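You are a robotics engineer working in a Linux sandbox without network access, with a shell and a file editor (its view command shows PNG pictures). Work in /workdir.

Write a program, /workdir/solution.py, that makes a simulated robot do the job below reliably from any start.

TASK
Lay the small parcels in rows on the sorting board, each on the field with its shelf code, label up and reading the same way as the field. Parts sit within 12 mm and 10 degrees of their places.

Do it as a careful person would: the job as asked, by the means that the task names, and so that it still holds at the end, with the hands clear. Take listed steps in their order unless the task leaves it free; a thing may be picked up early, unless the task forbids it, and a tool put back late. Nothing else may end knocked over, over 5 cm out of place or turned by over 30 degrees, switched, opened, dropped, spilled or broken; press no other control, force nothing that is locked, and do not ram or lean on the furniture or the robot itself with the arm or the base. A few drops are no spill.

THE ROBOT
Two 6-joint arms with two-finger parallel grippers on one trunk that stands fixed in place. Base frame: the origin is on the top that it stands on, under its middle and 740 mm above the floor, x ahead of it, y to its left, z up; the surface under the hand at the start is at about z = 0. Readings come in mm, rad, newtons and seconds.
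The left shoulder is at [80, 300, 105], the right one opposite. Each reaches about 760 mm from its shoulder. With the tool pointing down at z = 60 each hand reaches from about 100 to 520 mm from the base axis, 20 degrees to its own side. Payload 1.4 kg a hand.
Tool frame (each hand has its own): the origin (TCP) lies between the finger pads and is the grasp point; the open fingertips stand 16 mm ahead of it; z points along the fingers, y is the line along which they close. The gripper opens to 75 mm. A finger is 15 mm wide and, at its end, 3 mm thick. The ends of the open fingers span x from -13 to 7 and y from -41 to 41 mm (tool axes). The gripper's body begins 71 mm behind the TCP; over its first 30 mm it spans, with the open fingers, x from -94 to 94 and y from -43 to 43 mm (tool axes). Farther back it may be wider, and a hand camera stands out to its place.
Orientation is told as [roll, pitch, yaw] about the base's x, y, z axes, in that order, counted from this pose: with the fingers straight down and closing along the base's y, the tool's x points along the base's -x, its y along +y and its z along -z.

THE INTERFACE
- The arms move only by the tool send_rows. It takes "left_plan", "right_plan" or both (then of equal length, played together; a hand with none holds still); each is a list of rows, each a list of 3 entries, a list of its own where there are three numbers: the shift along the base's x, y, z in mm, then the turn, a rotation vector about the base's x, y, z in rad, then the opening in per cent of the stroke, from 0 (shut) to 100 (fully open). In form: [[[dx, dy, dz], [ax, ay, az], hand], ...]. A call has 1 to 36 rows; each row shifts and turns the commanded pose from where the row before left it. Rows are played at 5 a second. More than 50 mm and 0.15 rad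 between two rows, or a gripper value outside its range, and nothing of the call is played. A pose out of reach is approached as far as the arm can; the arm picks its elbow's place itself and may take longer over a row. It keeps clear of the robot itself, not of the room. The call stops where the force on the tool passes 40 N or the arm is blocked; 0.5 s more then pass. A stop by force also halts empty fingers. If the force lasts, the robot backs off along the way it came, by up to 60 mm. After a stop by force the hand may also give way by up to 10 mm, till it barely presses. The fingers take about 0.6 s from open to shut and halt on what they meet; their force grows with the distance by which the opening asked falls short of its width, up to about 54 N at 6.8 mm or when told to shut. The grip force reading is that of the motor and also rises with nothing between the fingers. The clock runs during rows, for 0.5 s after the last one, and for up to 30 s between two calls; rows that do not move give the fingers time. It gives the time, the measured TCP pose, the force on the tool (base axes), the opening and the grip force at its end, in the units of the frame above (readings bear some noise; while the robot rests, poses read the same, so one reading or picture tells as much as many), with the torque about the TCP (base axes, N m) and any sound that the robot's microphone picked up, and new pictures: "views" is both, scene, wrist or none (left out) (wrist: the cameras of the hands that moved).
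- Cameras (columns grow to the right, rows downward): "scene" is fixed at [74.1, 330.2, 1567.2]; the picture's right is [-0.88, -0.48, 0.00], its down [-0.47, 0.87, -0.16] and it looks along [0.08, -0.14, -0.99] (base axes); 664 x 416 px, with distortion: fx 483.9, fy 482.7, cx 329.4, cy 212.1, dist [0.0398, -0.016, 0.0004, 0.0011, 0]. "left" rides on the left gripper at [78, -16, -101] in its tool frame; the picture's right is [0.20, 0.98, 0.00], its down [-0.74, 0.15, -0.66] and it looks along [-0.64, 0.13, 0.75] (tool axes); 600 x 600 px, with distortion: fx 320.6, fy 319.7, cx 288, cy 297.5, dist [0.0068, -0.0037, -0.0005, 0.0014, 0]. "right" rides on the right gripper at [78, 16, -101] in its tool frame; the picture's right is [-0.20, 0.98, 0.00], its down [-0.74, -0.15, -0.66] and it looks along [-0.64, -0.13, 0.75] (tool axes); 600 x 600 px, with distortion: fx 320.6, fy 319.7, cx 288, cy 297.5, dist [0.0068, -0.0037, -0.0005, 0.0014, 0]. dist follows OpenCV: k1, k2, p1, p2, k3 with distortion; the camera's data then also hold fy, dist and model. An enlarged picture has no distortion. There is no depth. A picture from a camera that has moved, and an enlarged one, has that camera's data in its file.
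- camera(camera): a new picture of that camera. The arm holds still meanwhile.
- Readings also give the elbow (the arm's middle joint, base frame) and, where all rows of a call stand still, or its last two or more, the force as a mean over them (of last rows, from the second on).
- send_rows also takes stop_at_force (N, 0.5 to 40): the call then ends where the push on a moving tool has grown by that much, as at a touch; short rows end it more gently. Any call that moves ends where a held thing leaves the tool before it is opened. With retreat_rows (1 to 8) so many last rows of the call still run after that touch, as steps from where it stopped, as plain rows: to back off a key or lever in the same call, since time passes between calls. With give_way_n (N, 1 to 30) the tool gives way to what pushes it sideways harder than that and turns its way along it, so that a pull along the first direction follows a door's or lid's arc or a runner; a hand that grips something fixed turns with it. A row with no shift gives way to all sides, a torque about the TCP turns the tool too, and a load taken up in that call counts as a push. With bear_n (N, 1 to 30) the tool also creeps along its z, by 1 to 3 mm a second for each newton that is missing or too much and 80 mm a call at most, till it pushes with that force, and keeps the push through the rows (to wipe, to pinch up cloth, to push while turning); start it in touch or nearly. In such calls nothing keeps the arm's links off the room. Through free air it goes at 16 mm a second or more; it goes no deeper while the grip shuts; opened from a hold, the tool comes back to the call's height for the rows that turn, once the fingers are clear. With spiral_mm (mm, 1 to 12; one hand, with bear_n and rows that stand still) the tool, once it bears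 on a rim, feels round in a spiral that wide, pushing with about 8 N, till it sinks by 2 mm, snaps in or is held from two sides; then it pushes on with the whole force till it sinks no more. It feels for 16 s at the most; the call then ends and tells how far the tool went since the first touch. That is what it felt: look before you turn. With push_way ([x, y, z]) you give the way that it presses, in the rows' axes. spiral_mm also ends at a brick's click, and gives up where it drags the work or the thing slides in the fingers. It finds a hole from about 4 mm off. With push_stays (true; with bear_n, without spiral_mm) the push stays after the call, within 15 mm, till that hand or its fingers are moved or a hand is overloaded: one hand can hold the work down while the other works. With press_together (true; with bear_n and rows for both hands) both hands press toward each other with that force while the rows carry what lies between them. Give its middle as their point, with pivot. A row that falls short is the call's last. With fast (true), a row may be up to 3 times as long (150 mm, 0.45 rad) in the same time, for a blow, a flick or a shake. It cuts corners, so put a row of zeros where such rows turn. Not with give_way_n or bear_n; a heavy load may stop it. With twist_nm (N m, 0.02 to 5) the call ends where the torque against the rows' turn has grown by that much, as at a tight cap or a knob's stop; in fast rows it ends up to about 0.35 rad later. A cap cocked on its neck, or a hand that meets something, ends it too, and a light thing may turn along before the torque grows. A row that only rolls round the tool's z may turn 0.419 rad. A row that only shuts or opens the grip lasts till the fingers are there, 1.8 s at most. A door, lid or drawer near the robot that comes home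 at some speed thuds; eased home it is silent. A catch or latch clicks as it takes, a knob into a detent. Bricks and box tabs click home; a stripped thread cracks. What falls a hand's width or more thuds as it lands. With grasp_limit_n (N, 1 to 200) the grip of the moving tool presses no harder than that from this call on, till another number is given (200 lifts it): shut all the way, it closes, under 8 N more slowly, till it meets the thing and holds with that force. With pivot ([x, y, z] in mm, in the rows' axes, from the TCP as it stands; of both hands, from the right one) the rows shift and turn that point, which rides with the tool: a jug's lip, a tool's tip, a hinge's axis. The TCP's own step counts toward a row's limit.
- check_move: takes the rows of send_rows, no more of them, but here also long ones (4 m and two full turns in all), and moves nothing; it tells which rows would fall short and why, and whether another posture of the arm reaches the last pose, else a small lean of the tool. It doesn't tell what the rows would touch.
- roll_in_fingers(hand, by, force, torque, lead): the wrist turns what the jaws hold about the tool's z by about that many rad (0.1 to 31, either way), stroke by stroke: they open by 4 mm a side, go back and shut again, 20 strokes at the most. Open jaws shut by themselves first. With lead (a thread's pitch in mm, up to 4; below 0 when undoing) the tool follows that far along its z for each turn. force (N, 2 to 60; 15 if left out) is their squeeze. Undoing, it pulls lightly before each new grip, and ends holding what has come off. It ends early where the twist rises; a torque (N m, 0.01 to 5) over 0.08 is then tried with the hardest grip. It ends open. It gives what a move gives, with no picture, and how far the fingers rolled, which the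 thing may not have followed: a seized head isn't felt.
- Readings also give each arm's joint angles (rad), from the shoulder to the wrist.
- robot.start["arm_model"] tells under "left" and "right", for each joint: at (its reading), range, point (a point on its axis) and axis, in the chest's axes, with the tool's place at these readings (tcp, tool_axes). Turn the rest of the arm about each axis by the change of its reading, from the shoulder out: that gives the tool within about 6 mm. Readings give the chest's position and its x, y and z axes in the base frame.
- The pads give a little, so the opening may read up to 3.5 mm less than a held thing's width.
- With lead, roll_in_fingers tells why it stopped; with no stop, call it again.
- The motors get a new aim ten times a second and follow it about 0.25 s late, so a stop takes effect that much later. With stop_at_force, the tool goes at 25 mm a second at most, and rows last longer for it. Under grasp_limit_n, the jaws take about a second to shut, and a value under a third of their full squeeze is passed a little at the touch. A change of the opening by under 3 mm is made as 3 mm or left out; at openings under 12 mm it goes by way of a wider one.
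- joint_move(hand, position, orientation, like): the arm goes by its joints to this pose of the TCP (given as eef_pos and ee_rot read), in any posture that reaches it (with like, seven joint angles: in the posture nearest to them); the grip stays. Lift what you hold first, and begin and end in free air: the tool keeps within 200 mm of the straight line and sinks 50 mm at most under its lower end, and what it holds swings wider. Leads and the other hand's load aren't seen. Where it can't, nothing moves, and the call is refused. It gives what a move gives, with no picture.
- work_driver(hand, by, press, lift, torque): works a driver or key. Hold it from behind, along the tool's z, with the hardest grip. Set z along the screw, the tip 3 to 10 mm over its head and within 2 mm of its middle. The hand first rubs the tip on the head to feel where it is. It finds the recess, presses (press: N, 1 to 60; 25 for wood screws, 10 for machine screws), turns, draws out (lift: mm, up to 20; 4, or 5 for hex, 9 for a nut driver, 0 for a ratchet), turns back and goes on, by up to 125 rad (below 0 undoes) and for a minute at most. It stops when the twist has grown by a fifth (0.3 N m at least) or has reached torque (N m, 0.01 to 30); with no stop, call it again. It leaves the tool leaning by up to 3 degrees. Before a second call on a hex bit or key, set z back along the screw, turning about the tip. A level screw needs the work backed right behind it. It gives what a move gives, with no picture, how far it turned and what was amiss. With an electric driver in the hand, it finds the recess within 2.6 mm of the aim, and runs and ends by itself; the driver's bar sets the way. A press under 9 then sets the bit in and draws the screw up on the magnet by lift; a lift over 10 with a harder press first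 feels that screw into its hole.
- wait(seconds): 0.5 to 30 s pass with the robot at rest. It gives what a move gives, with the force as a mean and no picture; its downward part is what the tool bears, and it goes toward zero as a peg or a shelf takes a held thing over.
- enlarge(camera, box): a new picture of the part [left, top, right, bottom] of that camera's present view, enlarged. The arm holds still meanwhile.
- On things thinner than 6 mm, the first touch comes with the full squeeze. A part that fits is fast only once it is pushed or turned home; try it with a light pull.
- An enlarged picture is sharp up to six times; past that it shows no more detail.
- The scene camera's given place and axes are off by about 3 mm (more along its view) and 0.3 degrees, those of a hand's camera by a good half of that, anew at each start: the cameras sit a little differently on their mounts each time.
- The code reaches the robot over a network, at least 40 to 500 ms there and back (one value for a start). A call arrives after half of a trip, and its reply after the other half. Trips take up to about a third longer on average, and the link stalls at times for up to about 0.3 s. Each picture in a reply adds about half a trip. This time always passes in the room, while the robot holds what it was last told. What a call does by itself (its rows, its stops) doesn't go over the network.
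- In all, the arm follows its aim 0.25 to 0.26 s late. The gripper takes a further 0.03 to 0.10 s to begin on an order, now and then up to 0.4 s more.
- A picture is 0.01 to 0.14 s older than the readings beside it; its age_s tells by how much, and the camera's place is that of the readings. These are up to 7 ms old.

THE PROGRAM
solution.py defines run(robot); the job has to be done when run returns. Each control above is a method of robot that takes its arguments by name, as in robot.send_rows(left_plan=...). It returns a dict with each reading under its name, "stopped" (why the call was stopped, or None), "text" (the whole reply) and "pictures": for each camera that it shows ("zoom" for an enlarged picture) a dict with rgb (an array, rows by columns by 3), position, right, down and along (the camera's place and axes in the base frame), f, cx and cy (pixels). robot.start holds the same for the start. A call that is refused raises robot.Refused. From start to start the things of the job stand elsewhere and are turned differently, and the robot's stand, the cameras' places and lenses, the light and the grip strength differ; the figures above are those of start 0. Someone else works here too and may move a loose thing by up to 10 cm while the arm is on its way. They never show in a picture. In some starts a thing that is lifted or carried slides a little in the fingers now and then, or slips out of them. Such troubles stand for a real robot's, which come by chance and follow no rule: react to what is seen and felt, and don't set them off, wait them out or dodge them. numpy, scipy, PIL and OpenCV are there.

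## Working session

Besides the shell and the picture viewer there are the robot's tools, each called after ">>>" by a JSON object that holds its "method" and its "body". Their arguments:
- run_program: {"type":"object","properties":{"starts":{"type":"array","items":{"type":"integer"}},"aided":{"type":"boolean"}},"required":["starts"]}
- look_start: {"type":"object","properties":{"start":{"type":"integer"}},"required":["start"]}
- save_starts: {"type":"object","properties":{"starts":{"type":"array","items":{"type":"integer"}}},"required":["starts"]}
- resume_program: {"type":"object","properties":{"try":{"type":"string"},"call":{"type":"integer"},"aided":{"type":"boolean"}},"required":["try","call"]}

Start 0 reads:
time_s: 0.0
left_eef_pos: [396.8, 296.9, 111.9]
left_ee_rot: [-0.005, 0.014, 0.0]
left_wrist_force: [0.8, -0.1, -0.1]
left_torque: [-0.02, -0.03, 0.01]
left_gripper_width: 74.9
left_grip_force: 0.0
left_joint angles: [0.007, 0.438, 0.0, 1.344, 1.374, 1.566, 0.007]
left_elbow: [191.9, 299.1, 344.1]
right_eef_pos: [398.0, -296.5, 122.7]
right_ee_rot: [0.005, 0.016, 0.002]
right_wrist_force: [0.2, -0.1, -0.1]
right_torque: [0.0, -0.02, -0.02]
right_gripper_width: 74.9
right_grip_force: 0.1
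right_joint angles: [0.007, 0.449, 0.0, 1.286, 1.422, 1.566, 0.005]
right_elbow: [193.8, -299.0, 343.0]
chest position: [-0.2, 0.1, 105.0]
chest axes: [[1.0, 0.0, 0.0], [0.0, 1.0, 0.0], [0.0, 0.0, 1.0]]
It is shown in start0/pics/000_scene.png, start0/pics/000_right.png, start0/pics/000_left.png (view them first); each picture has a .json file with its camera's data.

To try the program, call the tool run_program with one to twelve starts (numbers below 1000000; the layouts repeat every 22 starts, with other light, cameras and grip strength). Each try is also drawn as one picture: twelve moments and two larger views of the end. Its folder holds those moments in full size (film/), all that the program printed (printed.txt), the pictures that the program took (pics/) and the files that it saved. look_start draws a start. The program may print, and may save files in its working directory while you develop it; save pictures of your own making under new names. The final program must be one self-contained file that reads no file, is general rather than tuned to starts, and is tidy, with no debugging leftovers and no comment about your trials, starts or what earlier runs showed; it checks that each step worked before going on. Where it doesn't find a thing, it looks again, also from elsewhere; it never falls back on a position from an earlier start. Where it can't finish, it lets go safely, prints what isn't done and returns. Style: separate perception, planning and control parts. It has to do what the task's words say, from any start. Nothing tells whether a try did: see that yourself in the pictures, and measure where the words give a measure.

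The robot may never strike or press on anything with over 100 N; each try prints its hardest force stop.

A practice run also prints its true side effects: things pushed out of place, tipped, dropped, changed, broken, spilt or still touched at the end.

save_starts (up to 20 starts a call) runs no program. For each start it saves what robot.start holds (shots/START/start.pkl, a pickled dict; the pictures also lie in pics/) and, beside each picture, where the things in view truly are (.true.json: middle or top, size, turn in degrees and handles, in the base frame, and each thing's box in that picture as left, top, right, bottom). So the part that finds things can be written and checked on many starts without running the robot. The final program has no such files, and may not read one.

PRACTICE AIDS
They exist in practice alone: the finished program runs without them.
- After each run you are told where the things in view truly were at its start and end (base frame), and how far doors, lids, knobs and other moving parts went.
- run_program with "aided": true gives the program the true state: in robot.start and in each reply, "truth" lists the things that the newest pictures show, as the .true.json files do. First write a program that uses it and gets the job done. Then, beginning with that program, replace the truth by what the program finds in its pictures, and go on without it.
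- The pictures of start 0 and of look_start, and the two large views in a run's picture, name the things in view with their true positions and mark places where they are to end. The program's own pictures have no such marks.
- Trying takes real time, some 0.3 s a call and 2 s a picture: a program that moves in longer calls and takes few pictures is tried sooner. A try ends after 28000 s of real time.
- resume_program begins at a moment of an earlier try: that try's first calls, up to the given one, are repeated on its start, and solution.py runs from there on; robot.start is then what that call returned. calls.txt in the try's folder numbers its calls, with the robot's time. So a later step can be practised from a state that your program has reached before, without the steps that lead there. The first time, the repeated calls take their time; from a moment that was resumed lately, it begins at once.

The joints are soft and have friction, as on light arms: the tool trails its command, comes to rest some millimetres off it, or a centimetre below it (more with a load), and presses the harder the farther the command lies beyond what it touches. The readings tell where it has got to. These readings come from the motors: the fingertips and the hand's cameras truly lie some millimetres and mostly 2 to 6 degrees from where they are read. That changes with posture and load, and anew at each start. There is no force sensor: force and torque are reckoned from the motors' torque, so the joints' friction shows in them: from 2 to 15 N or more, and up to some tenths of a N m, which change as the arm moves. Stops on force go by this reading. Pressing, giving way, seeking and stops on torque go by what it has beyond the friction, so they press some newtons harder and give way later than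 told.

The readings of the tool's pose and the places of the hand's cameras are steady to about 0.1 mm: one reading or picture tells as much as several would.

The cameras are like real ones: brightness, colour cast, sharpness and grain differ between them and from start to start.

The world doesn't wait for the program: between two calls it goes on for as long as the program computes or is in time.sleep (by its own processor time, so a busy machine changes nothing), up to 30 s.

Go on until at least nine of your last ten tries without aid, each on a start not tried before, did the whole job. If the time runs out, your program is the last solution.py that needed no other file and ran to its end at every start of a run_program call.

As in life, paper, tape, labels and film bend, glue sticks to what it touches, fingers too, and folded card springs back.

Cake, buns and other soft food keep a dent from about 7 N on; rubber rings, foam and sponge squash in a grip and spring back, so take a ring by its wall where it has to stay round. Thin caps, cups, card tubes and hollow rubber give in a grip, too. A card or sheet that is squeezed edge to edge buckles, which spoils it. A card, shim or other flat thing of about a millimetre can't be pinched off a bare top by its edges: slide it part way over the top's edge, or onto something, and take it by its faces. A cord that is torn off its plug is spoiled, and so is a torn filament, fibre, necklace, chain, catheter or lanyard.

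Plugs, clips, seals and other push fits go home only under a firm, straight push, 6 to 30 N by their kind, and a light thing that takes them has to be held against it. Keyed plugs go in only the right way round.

```bash
cd /workdir; ls -laR . | head -60; nproc; free -g; python3 -c "import numpy, scipy, cv2, PIL; print(numpy.__version__, scipy.__version__, cv2.__version__, PIL.__version__)"; python3 --version
```

```text
.:
total 16
drwxr-xr-x  4 agent agent 4096 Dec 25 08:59 .
drwxr-xr-x 22 root  root  4096 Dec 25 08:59 ..
drwxr-xr-x  2 agent agent 4096 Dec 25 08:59 pics
drwxr-xr-x  3 agent agent 4096 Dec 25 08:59 start0

./pics:
total 8
drwxr-xr-x 2 agent agent 4096 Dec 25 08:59 .
drwxr-xr-x 4 agent agent 4096 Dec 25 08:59 ..

./start0:
total 12
drwxr-xr-x 3 agent agent 4096 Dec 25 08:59 .
drwxr-xr-x 4 agent agent 4096 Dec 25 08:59 ..
drwxr-xr-x 2 agent agent 4096 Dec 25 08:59 pics

./start0/pics:
total 1260
drwxr-xr-x 2 agent agent   4096 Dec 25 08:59 .
drwxr-xr-x 3 agent agent   4096 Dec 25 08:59 ..
-rw-r--r-- 1 agent agent    275 Jan  1  1970 000_left.json
-rw-r--r-- 1 agent agent 416364 Jan  1  1970 000_left.png
-rw-r--r-- 1 agent agent    276 Jan  1  1970 000_right.json
-rw-r--r-- 1 agent agent 444209 Jan  1  1970 000_right.png
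-rw-r--r-- 1 agent agent    272 Jan  1  1970 000_scene.json
-rw-r--r-- 1 agent agent 403004 Jan  1  1970 000_scene.png
2
               total        used        free      shared  buff/cache   available
Mem:               3           0           3           0           0           3
Swap:              0           0           0
2.3.5 1.16.1 4.12.0 12.3.0
Python 3.13.15
```

View /workdir/start0/pics/000_scene.png

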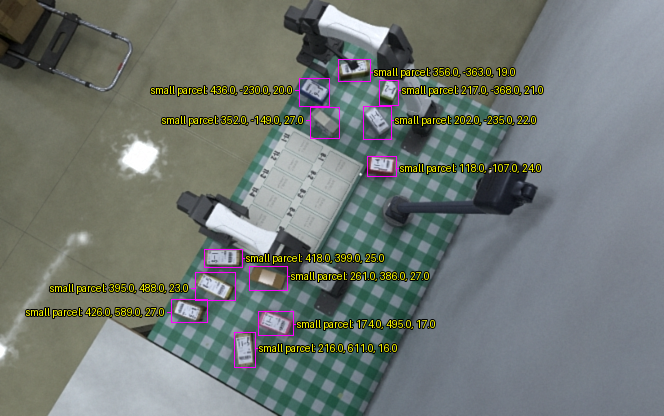

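View /workdir/start0/pics/000_right.png

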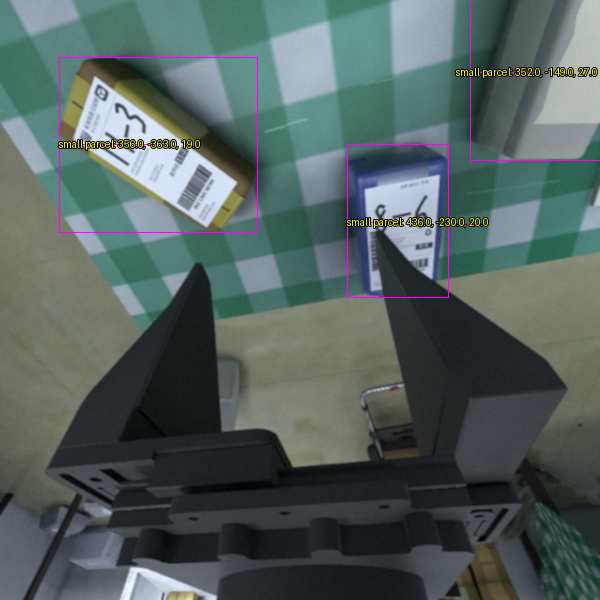

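View /workdir/start0/pics/000_left.png

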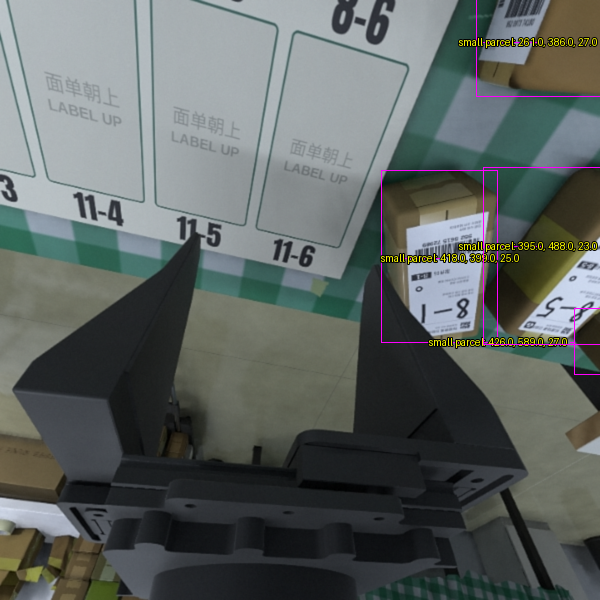

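>>> {"method": "save_starts", "body": {"starts": [0,1,2,3,4,5,6,7,8,9,10,11,12,13,14,15,16,17,18,19]}}

```text
shots/0: start.pkl, pics/000_scene.true.json, pics/000_right.true.json, pics/000_left.true.json
shots/1: start.pkl, pics/000_scene.true.json, pics/000_right.true.json, pics/000_left.true.json
shots/2: start.pkl, pics/000_scene.true.json, pics/000_right.true.json, pics/000_left.true.json
shots/3: start.pkl, pics/000_scene.true.json, pics/000_right.true.json, pics/000_left.true.json
shots/4: start.pkl, pics/000_scene.true.json, pics/000_right.true.json, pics/000_left.true.json
shots/5: start.pkl, pics/000_scene.true.json, pics/000_right.true.json, pics/000_left.true.json
shots/6: start.pkl, pics/000_scene.true.json, pics/000_right.true.json, pics/000_left.true.json
shots/7: start.pkl, pics/000_scene.true.json, pics/000_right.true.json, pics/000_left.true.json
shots/8: start.pkl, pics/000_scene.true.json, pics/000_right.true.json, pics/000_left.true.json
shots/9: start.pkl, pics/000_scene.true.json, pics/000_right.true.json, pics/000_left.true.json
shots/10: start.pkl, pics/000_scene.true.json, pics/000_right.true.json, pics/000_left.true.json
shots/11: start.pkl, pics/000_scene.true.json, pics/000_right.true.json, pics/000_left.true.json
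shots/12: start.pkl, pics/000_scene.true.json, pics/000_right.true.json, pics/000_left.true.json
shots/13: start.pkl, pics/000_scene.true.json, pics/000_right.true.json, pics/000_left.true.json
shots/14: start.pkl, pics/000_scene.true.json, pics/000_right.true.json, pics/000_left.true.json
shots/15: start.pkl, pics/000_scene.true.json, pics/000_right.true.json, pics/000_left.true.json
shots/16: start.pkl, pics/000_scene.true.json, pics/000_right.true.json, pics/000_left.true.json
shots/17: start.pkl, pics/000_scene.true.json, pics/000_right.true.json, pics/000_left.true.json
shots/18: start.pkl, pics/000_scene.true.json, pics/000_right.true.json, pics/000_left.true.json
shots/19: start.pkl, pics/000_scene.true.json, pics/000_right.true.json, pics/000_left.true.json
```

```bash
cd /workdir; cat start0/pics/*.json; ls -R shots | head -40
```

```text
{"position": [320.1, 281.1, 214.0], "right": [-0.2021, 0.9794, -0.0017], "down": [0.7482, 0.1555, 0.6449], "along": [0.6319, 0.1291, -0.7643], "f": 320.6, "cx": 288.0, "cy": 297.5, "fy": 319.7, "dist": [0.0068, -0.0037, -0.0005, 0.0014, 0], "model": "radial", "age_s": 0.023}{"position": [322.1, -281.6, 224.4], "right": [0.2022, 0.9794, 0.0013], "down": [0.7493, -0.1555, 0.6437], "along": [0.6306, -0.1292, -0.7653], "f": 320.6, "cx": 288.0, "cy": 297.5, "fy": 319.7, "dist": [0.0068, -0.0037, -0.0005, 0.0014, 0], "model": "radial", "age_s": 0.027}{"position": [74.1, 330.2, 1567.2], "right": [-0.8778, -0.4791, 0.0], "down": [-0.4726, 0.866, -0.1631], "along": [0.0781, -0.1432, -0.9866], "f": 483.9, "cx": 329.4, "cy": 212.1, "fy": 482.7, "dist": [0.0398, -0.016, 0.0004, 0.0011, 0], "model": "radial", "age_s": 0.052}shots:
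0
1
10
11
12
13
14
15
16
17
18
19
2
3
4
5
6
7
8
9

shots/0:
pics
start.pkl

shots/0/pics:
000_left.json
000_left.png
000_left.true.json
000_right.json
000_right.png
000_right.true.json
000_scene.json
000_scene.png
000_scene.true.json

shots/1:
pics
start.pkl
```

```bash
cd /workdir; cat shots/0/pics/000_scene.true.json; echo; cat shots/0/pics/000_left.true.json; echo; python3 -c "
import pickle
s=pickle.load(open('shots/0/start.pkl','rb'))
for k,v in s.items():
    if k=='pictures':
        for c,p in v.items():
            print(c,{kk:(vv if kk!='rgb' else vv.shape) for kk,vv in p.items()})
    else: print(k,v)
"
```

```text
{"time_s": 0.0, "things": [{"name": "small parcel", "centre": [418.0, 399.0, 25.0], "size": [52.0, 108.0, 50.0], "yaw": -62.0, "tilt": 0, "foot_top_z": [0.0, 50.0], "box": [204, 249, 242, 267]}, {"name": "small parcel", "centre": [217.0, -368.0, 21.0], "size": [50.0, 104.0, 42.0], "yaw": 7.0, "tilt": 0, "foot_top_z": [0.0, 42.0], "box": [379, 80, 398, 105]}, {"name": "small parcel", "centre": [426.0, 589.0, 27.0], "size": [46.0, 88.0, 54.0], "yaw": 100.0, "tilt": 0, "foot_top_z": [0.0, 54.0], "box": [171, 299, 207, 322]}, {"name": "small parcel", "centre": [352.0, -149.0, 27.0], "size": [54.0, 100.0, 36.0], "yaw": -180.0, "tilt": 90, "foot_top_z": [0.0, 54.0], "box": [310, 107, 339, 138]}, {"name": "small parcel", "centre": [395.0, 488.0, 23.0], "size": [48.0, 110.0, 46.0], "yaw": -87.0, "tilt": 0, "foot_top_z": [0.0, 46.0], "box": [195, 272, 235, 300]}, {"name": "small parcel", "centre": [436.0, -230.0, 20.0], "size": [52.0, 92.0, 40.0], "yaw": 88.0, "tilt": 0, "foot_top_z": [0.0, 40.0], "box": [299, 78, 329, 106]}, {"name": "small parcel", "centre": [174.0, 495.0, 17.0], "size": [48.0, 98.0, 33.0], "yaw": -82.0, "tilt": 0, "foot_top_z": [0.0, 33.0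], "box": [258, 311, 293, 335]}, {"name": "small parcel", "centre": [261.0, 386.0, 27.0], "size": [54.0, 106.0, 45.0], "yaw": 0.0, "tilt": 90, "foot_top_z": [0.0, 54.0], "box": [249, 266, 287, 290]}, {"name": "small parcel", "centre": [356.0, -363.0, 19.0], "size": [46.0, 102.0, 38.0], "yaw": 129.0, "tilt": 0, "foot_top_z": [0.0, 38.0], "box": [338, 59, 370, 81]}, {"name": "small parcel", "centre": [118.0, -107.0, 24.0], "size": [50.0, 86.0, 48.0], "yaw": -69.0, "tilt": 0, "foot_top_z": [0.0, 48.0], "box": [367, 156, 396, 176]}, {"name": "small parcel", "centre": [216.0, 611.0, 16.0], "size": [52.0, 96.0, 31.0], "yaw": -144.0, "tilt": 0, "foot_top_z": [0.0, 31.0], "box": [234, 332, 255, 367]}, {"name": "small parcel", "centre": [202.0, -235.0, 22.0], "size": [47.0, 94.0, 43.0], "yaw": -116.0, "tilt": 0, "foot_top_z": [0.0, 43.0], "box": [363, 106, 391, 139]}]}
{"time_s": 0.0, "things": [{"name": "small parcel", "centre": [418.0, 399.0, 25.0], "size": [52.0, 108.0, 50.0], "yaw": -62.0, "tilt": 0, "foot_top_z": [0.0, 50.0], "box": [381, 170, 497, 342]}, {"name": "small parcel", "centre": [217.0, -368.0, 21.0], "size": [50.0, 104.0, 42.0], "yaw": 7.0, "tilt": 0, "foot_top_z": [0.0, 42.0]}, {"name": "small parcel", "centre": [426.0, 589.0, 27.0], "size": [46.0, 88.0, 54.0], "yaw": 100.0, "tilt": 0, "foot_top_z": [0.0, 54.0], "box": [574, 308, 603, 374]}, {"name": "small parcel", "centre": [352.0, -149.0, 27.0], "size": [54.0, 100.0, 36.0], "yaw": -180.0, "tilt": 90, "foot_top_z": [0.0, 54.0]}, {"name": "small parcel", "centre": [395.0, 488.0, 23.0], "size": [48.0, 110.0, 46.0], "yaw": -87.0, "tilt": 0, "foot_top_z": [0.0, 46.0], "box": [483, 167, 603, 344]}, {"name": "small parcel", "centre": [436.0, -230.0, 20.0], "size": [52.0, 92.0, 40.0], "yaw": 88.0, "tilt": 0, "foot_top_z":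 [0.0, 40.0]}, {"name": "small parcel", "centre": [174.0, 495.0, 17.0], "size": [48.0, 98.0, 33.0], "yaw": -82.0, "tilt": 0, "foot_top_z": [0.0, 33.0]}, {"name": "small parcel", "centre": [261.0, 386.0, 27.0], "size": [54.0, 106.0, 45.0], "yaw": 0.0, "tilt": 90, "foot_top_z": [0.0, 54.0], "box": [476, -16, 603, 96]}, {"name": "small parcel", "centre": [356.0, -363.0, 19.0], "size": [46.0, 102.0, 38.0], "yaw": 129.0, "tilt": 0, "foot_top_z": [0.0, 38.0]}, {"name": "small parcel", "centre": [118.0, -107.0, 24.0], "size": [50.0, 86.0, 48.0], "yaw": -69.0, "tilt": 0, "foot_top_z": [0.0, 48.0]}, {"name": "small parcel", "centre": [216.0, 611.0, 16.0], "size": [52.0, 96.0, 31.0], "yaw": -144.0, "tilt": 0, "foot_top_z": [0.0, 31.0]}, {"name": "small parcel", "centre": [202.0, -235.0, 22.0], "size": [47.0, 94.0, 43.0], "yaw": -116.0, "tilt": 0, "foot_top_z": [0.0, 43.0]}]}
stopped None
text time_s: 0.0
left_eef_pos: [396.8, 296.9, 111.9]
left_ee_rot: [-0.005, 0.014, 0.0]
left_wrist_force: [0.8, -0.1, -0.1]
left_torque: [-0.02, -0.03, 0.01]
left_gripper_width: 74.9
left_grip_force: 0.0
left_joint angles: [0.007, 0.438, 0.0, 1.344, 1.374, 1.566, 0.007]
left_elbow: [191.9, 299.1, 344.1]
right_eef_pos: [398.0, -296.5, 122.7]
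right_ee_rot: [0.005, 0.016, 0.002]
right_wrist_force: [0.2, -0.1, -0.1]
right_torque: [0.0, -0.02, -0.02]
right_gripper_width: 74.9
right_grip_force: 0.1
right_joint angles: [0.007, 0.449, 0.0, 1.286, 1.422, 1.566, 0.005]
right_elbow: [193.8, -299.0, 343.0]
chest position: [-0.2, 0.1, 105.0]
chest axes: [[1.0, 0.0, 0.0], [0.0, 1.0, 0.0], [0.0, 0.0, 1.0]]
time_s 0.0
left_eef_pos [396.8, 296.9, 111.9]
left_ee_rot [-0.005, 0.014, 0.0]
left_wrist_force [0.8, -0.1, -0.1]
left_torque [-0.02, -0.03, 0.01]
left_gripper_width 74.9
left_grip_force 0.0
left_joint angles [0.007, 0.438, 0.0, 1.344, 1.374, 1.566, 0.007]
left_elbow [191.9, 299.1, 344.1]
right_eef_pos [398.0, -296.5, 122.7]
right_ee_rot [0.005, 0.016, 0.002]
right_wrist_force [0.2, -0.1, -0.1]
right_torque [0.0, -0.02, -0.02]
right_gripper_width 74.9
right_grip_force 0.1
right_joint angles [0.007, 0.449, 0.0, 1.286, 1.422, 1.566, 0.005]
right_elbow [193.8, -299.0, 343.0]
chest position [-0.2, 0.1, 105.0]
chest axes [[1.0, 0.0, 0.0], [0.0, 1.0, 0.0], [0.0, 0.0, 1.0]]
scene {'position': array([  74.1,  330.2, 1567.2]), 'right': array([-0.8778, -0.4791,  0.    ]), 'down': array([-0.4726,  0.866 , -0.1631]), 'along': array([ 0.0781, -0.1432, -0.9866]), 'f': 483.9, 'cx': 329.4, 'cy': 212.1, 'fy': 482.7, 'dist': array([ 0.0398, -0.016 ,  0.0004,  0.0011,  0.    ]), 'model': 'radial', 'age_s': 0.052, 'rgb': (416, 664, 3)}
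right {'position': array([ 322.1, -281.6,  224.4]), 'right': array([0.2022, 0.9794, 0.0013]), 'down': array([ 0.7493, -0.1555,  0.6437]), 'along': array([ 0.6306, -0.1292, -0.7653]), 'f': 320.6, 'cx': 288.0, 'cy': 297.5, 'fy': 319.7, 'dist': array([ 0.0068, -0.0037, -0.0005,  0.0014,  0.    ]), 'model': 'radial', 'age_s': 0.027, 'rgb': (600, 600, 3)}
left {'position': array([320.1, 281.1, 214. ]), 'right': array([-0.2021,  0.9794, -0.0017]), 'down': array([0.7482, 0.1555, 0.6449]), 'along': array([ 0.6319,  0.1291, -0.7643]), 'f': 320.6, 'cx': 288.0, 'cy': 297.5, 'fy': 319.7, 'dist': array([ 0.0068, -0.0037, -0.0005,  0.0014,  0.    ]), 'model': 'radial', 'age_s': 0.023, 'rgb': (600, 600, 3)}
arm_model {'left': {'at': [0.00663, 0.43843, 0.0, 1.34408, 1.37375, 1.56608, 0.00646], 'range': [[-2.58309, 3.01942], [-1.53589, 2.05949], [0.0, 0.0], [0.03491, 3.05433], [-1.53589, 1.53589], [0.03491, 3.10669], [-2.05949, 2.05949]], 'point': [[60.0, 300.0, -40.9], [80.0, 299.8, 0.0], [80.0, 299.8, 0.0], [192.1, 299.1, 239.1], [444.2, 297.4, 246.2], [482.6, 297.2, 171.7], [442.6, 297.3, 136.9]], 'axis': [[0.0, 0.0, -1.0], [0.0066, 1.0, 0.0], [0.0, 0.0, 0.0], [0.0066, 1.0, 0.0], [0.0066, 1.0, 0.0], [0.9999, -0.0066, -0.0147], [0.0147, 0.0046, 0.9999]], 'slides': [False, False, False, False, False, False, False], 'tcp': [396.7, 296.7, 6.6], 'tool_axes': [[-0.9999, 0.0002, 0.0147], [0.0001, 1.0, -0.0046], [-0.0147, -0.0046, -0.9999]]}, 'right': {'at': [0.00733, 0.44838, 0.0, 1.28631, 1.42332, 1.56591, 0.00611], 'range': [[-2.58309, 3.01942], [-1.53589, 2.05949], [0.0, 0.0], [0.03491, 3.05433], [-1.53589, 1.53589], [0.03491, 3.10669], [-2.05949, 2.05949]], 'point': [[60.0, -300.0, -40.9], [80.0, -299.8, 0.0], [80.0, -299.8, 0.0], [194.5, -299.0, 237.9], [446.0, -297.1, 257.2], [484.2, -296.9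, 182.5], [444.2, -297.0, 147.9]], 'axis': [[0.0, 0.0, 1.0], [-0.0074, 1.0, 0.0], [0.0, 0.0, 0.0], [-0.0074, 1.0, 0.0], [-0.0074, 1.0, 0.0], [-0.9998, -0.0074, 0.0164], [-0.0164, 0.0047, -0.9999]], 'slides': [False, False, False, False, False, False, False], 'tcp': [398.0, -296.4, 17.6], 'tool_axes': [[-0.9999, -0.0013, 0.0164], [-0.0013, 1.0, 0.0047], [-0.0164, 0.0047, -0.9999]]}}
```

>>> {"method": "look_start", "body": {"start": 1}}

```text
time_s: 0.0
left_eef_pos: [394.3, 296.4, 119.6]
left_ee_rot: [-0.005, 0.025, 0.0]
left_wrist_force: [0.3, -0.6, 0.8]
left_torque: [0.0, 0.03, 0.0]
left_gripper_width: 75.0
left_grip_force: 0.0
left_joint angles: [0.007, 0.44, 0.0, 1.312, 1.414, 1.564, 0.005]
left_elbow: [192.0, 299.0, 343.9]
right_eef_pos: [398.7, -296.8, 123.6]
right_ee_rot: [0.004, 0.014, -0.002]
right_wrist_force: [0.3, 0.5, -0.1]
right_torque: [-0.04, -0.03, -0.03]
right_gripper_width: 75.0
right_grip_force: 0.1
right_joint angles: [0.007, 0.449, 0.0, 1.281, 1.426, 1.567, 0.009]
right_elbow: [195.0, -298.9, 343.0]
chest position: [-0.0, 0.1, 104.9]
chest axes: [[1.0, 0.0, 0.0], [0.0, 1.0, 0.0], [0.0, 0.0, 1.0]]
pictures: runs/002_start1/pics/000_scene.png, runs/002_start1/pics/000_right.png, runs/002_start1/pics/000_left.png
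```

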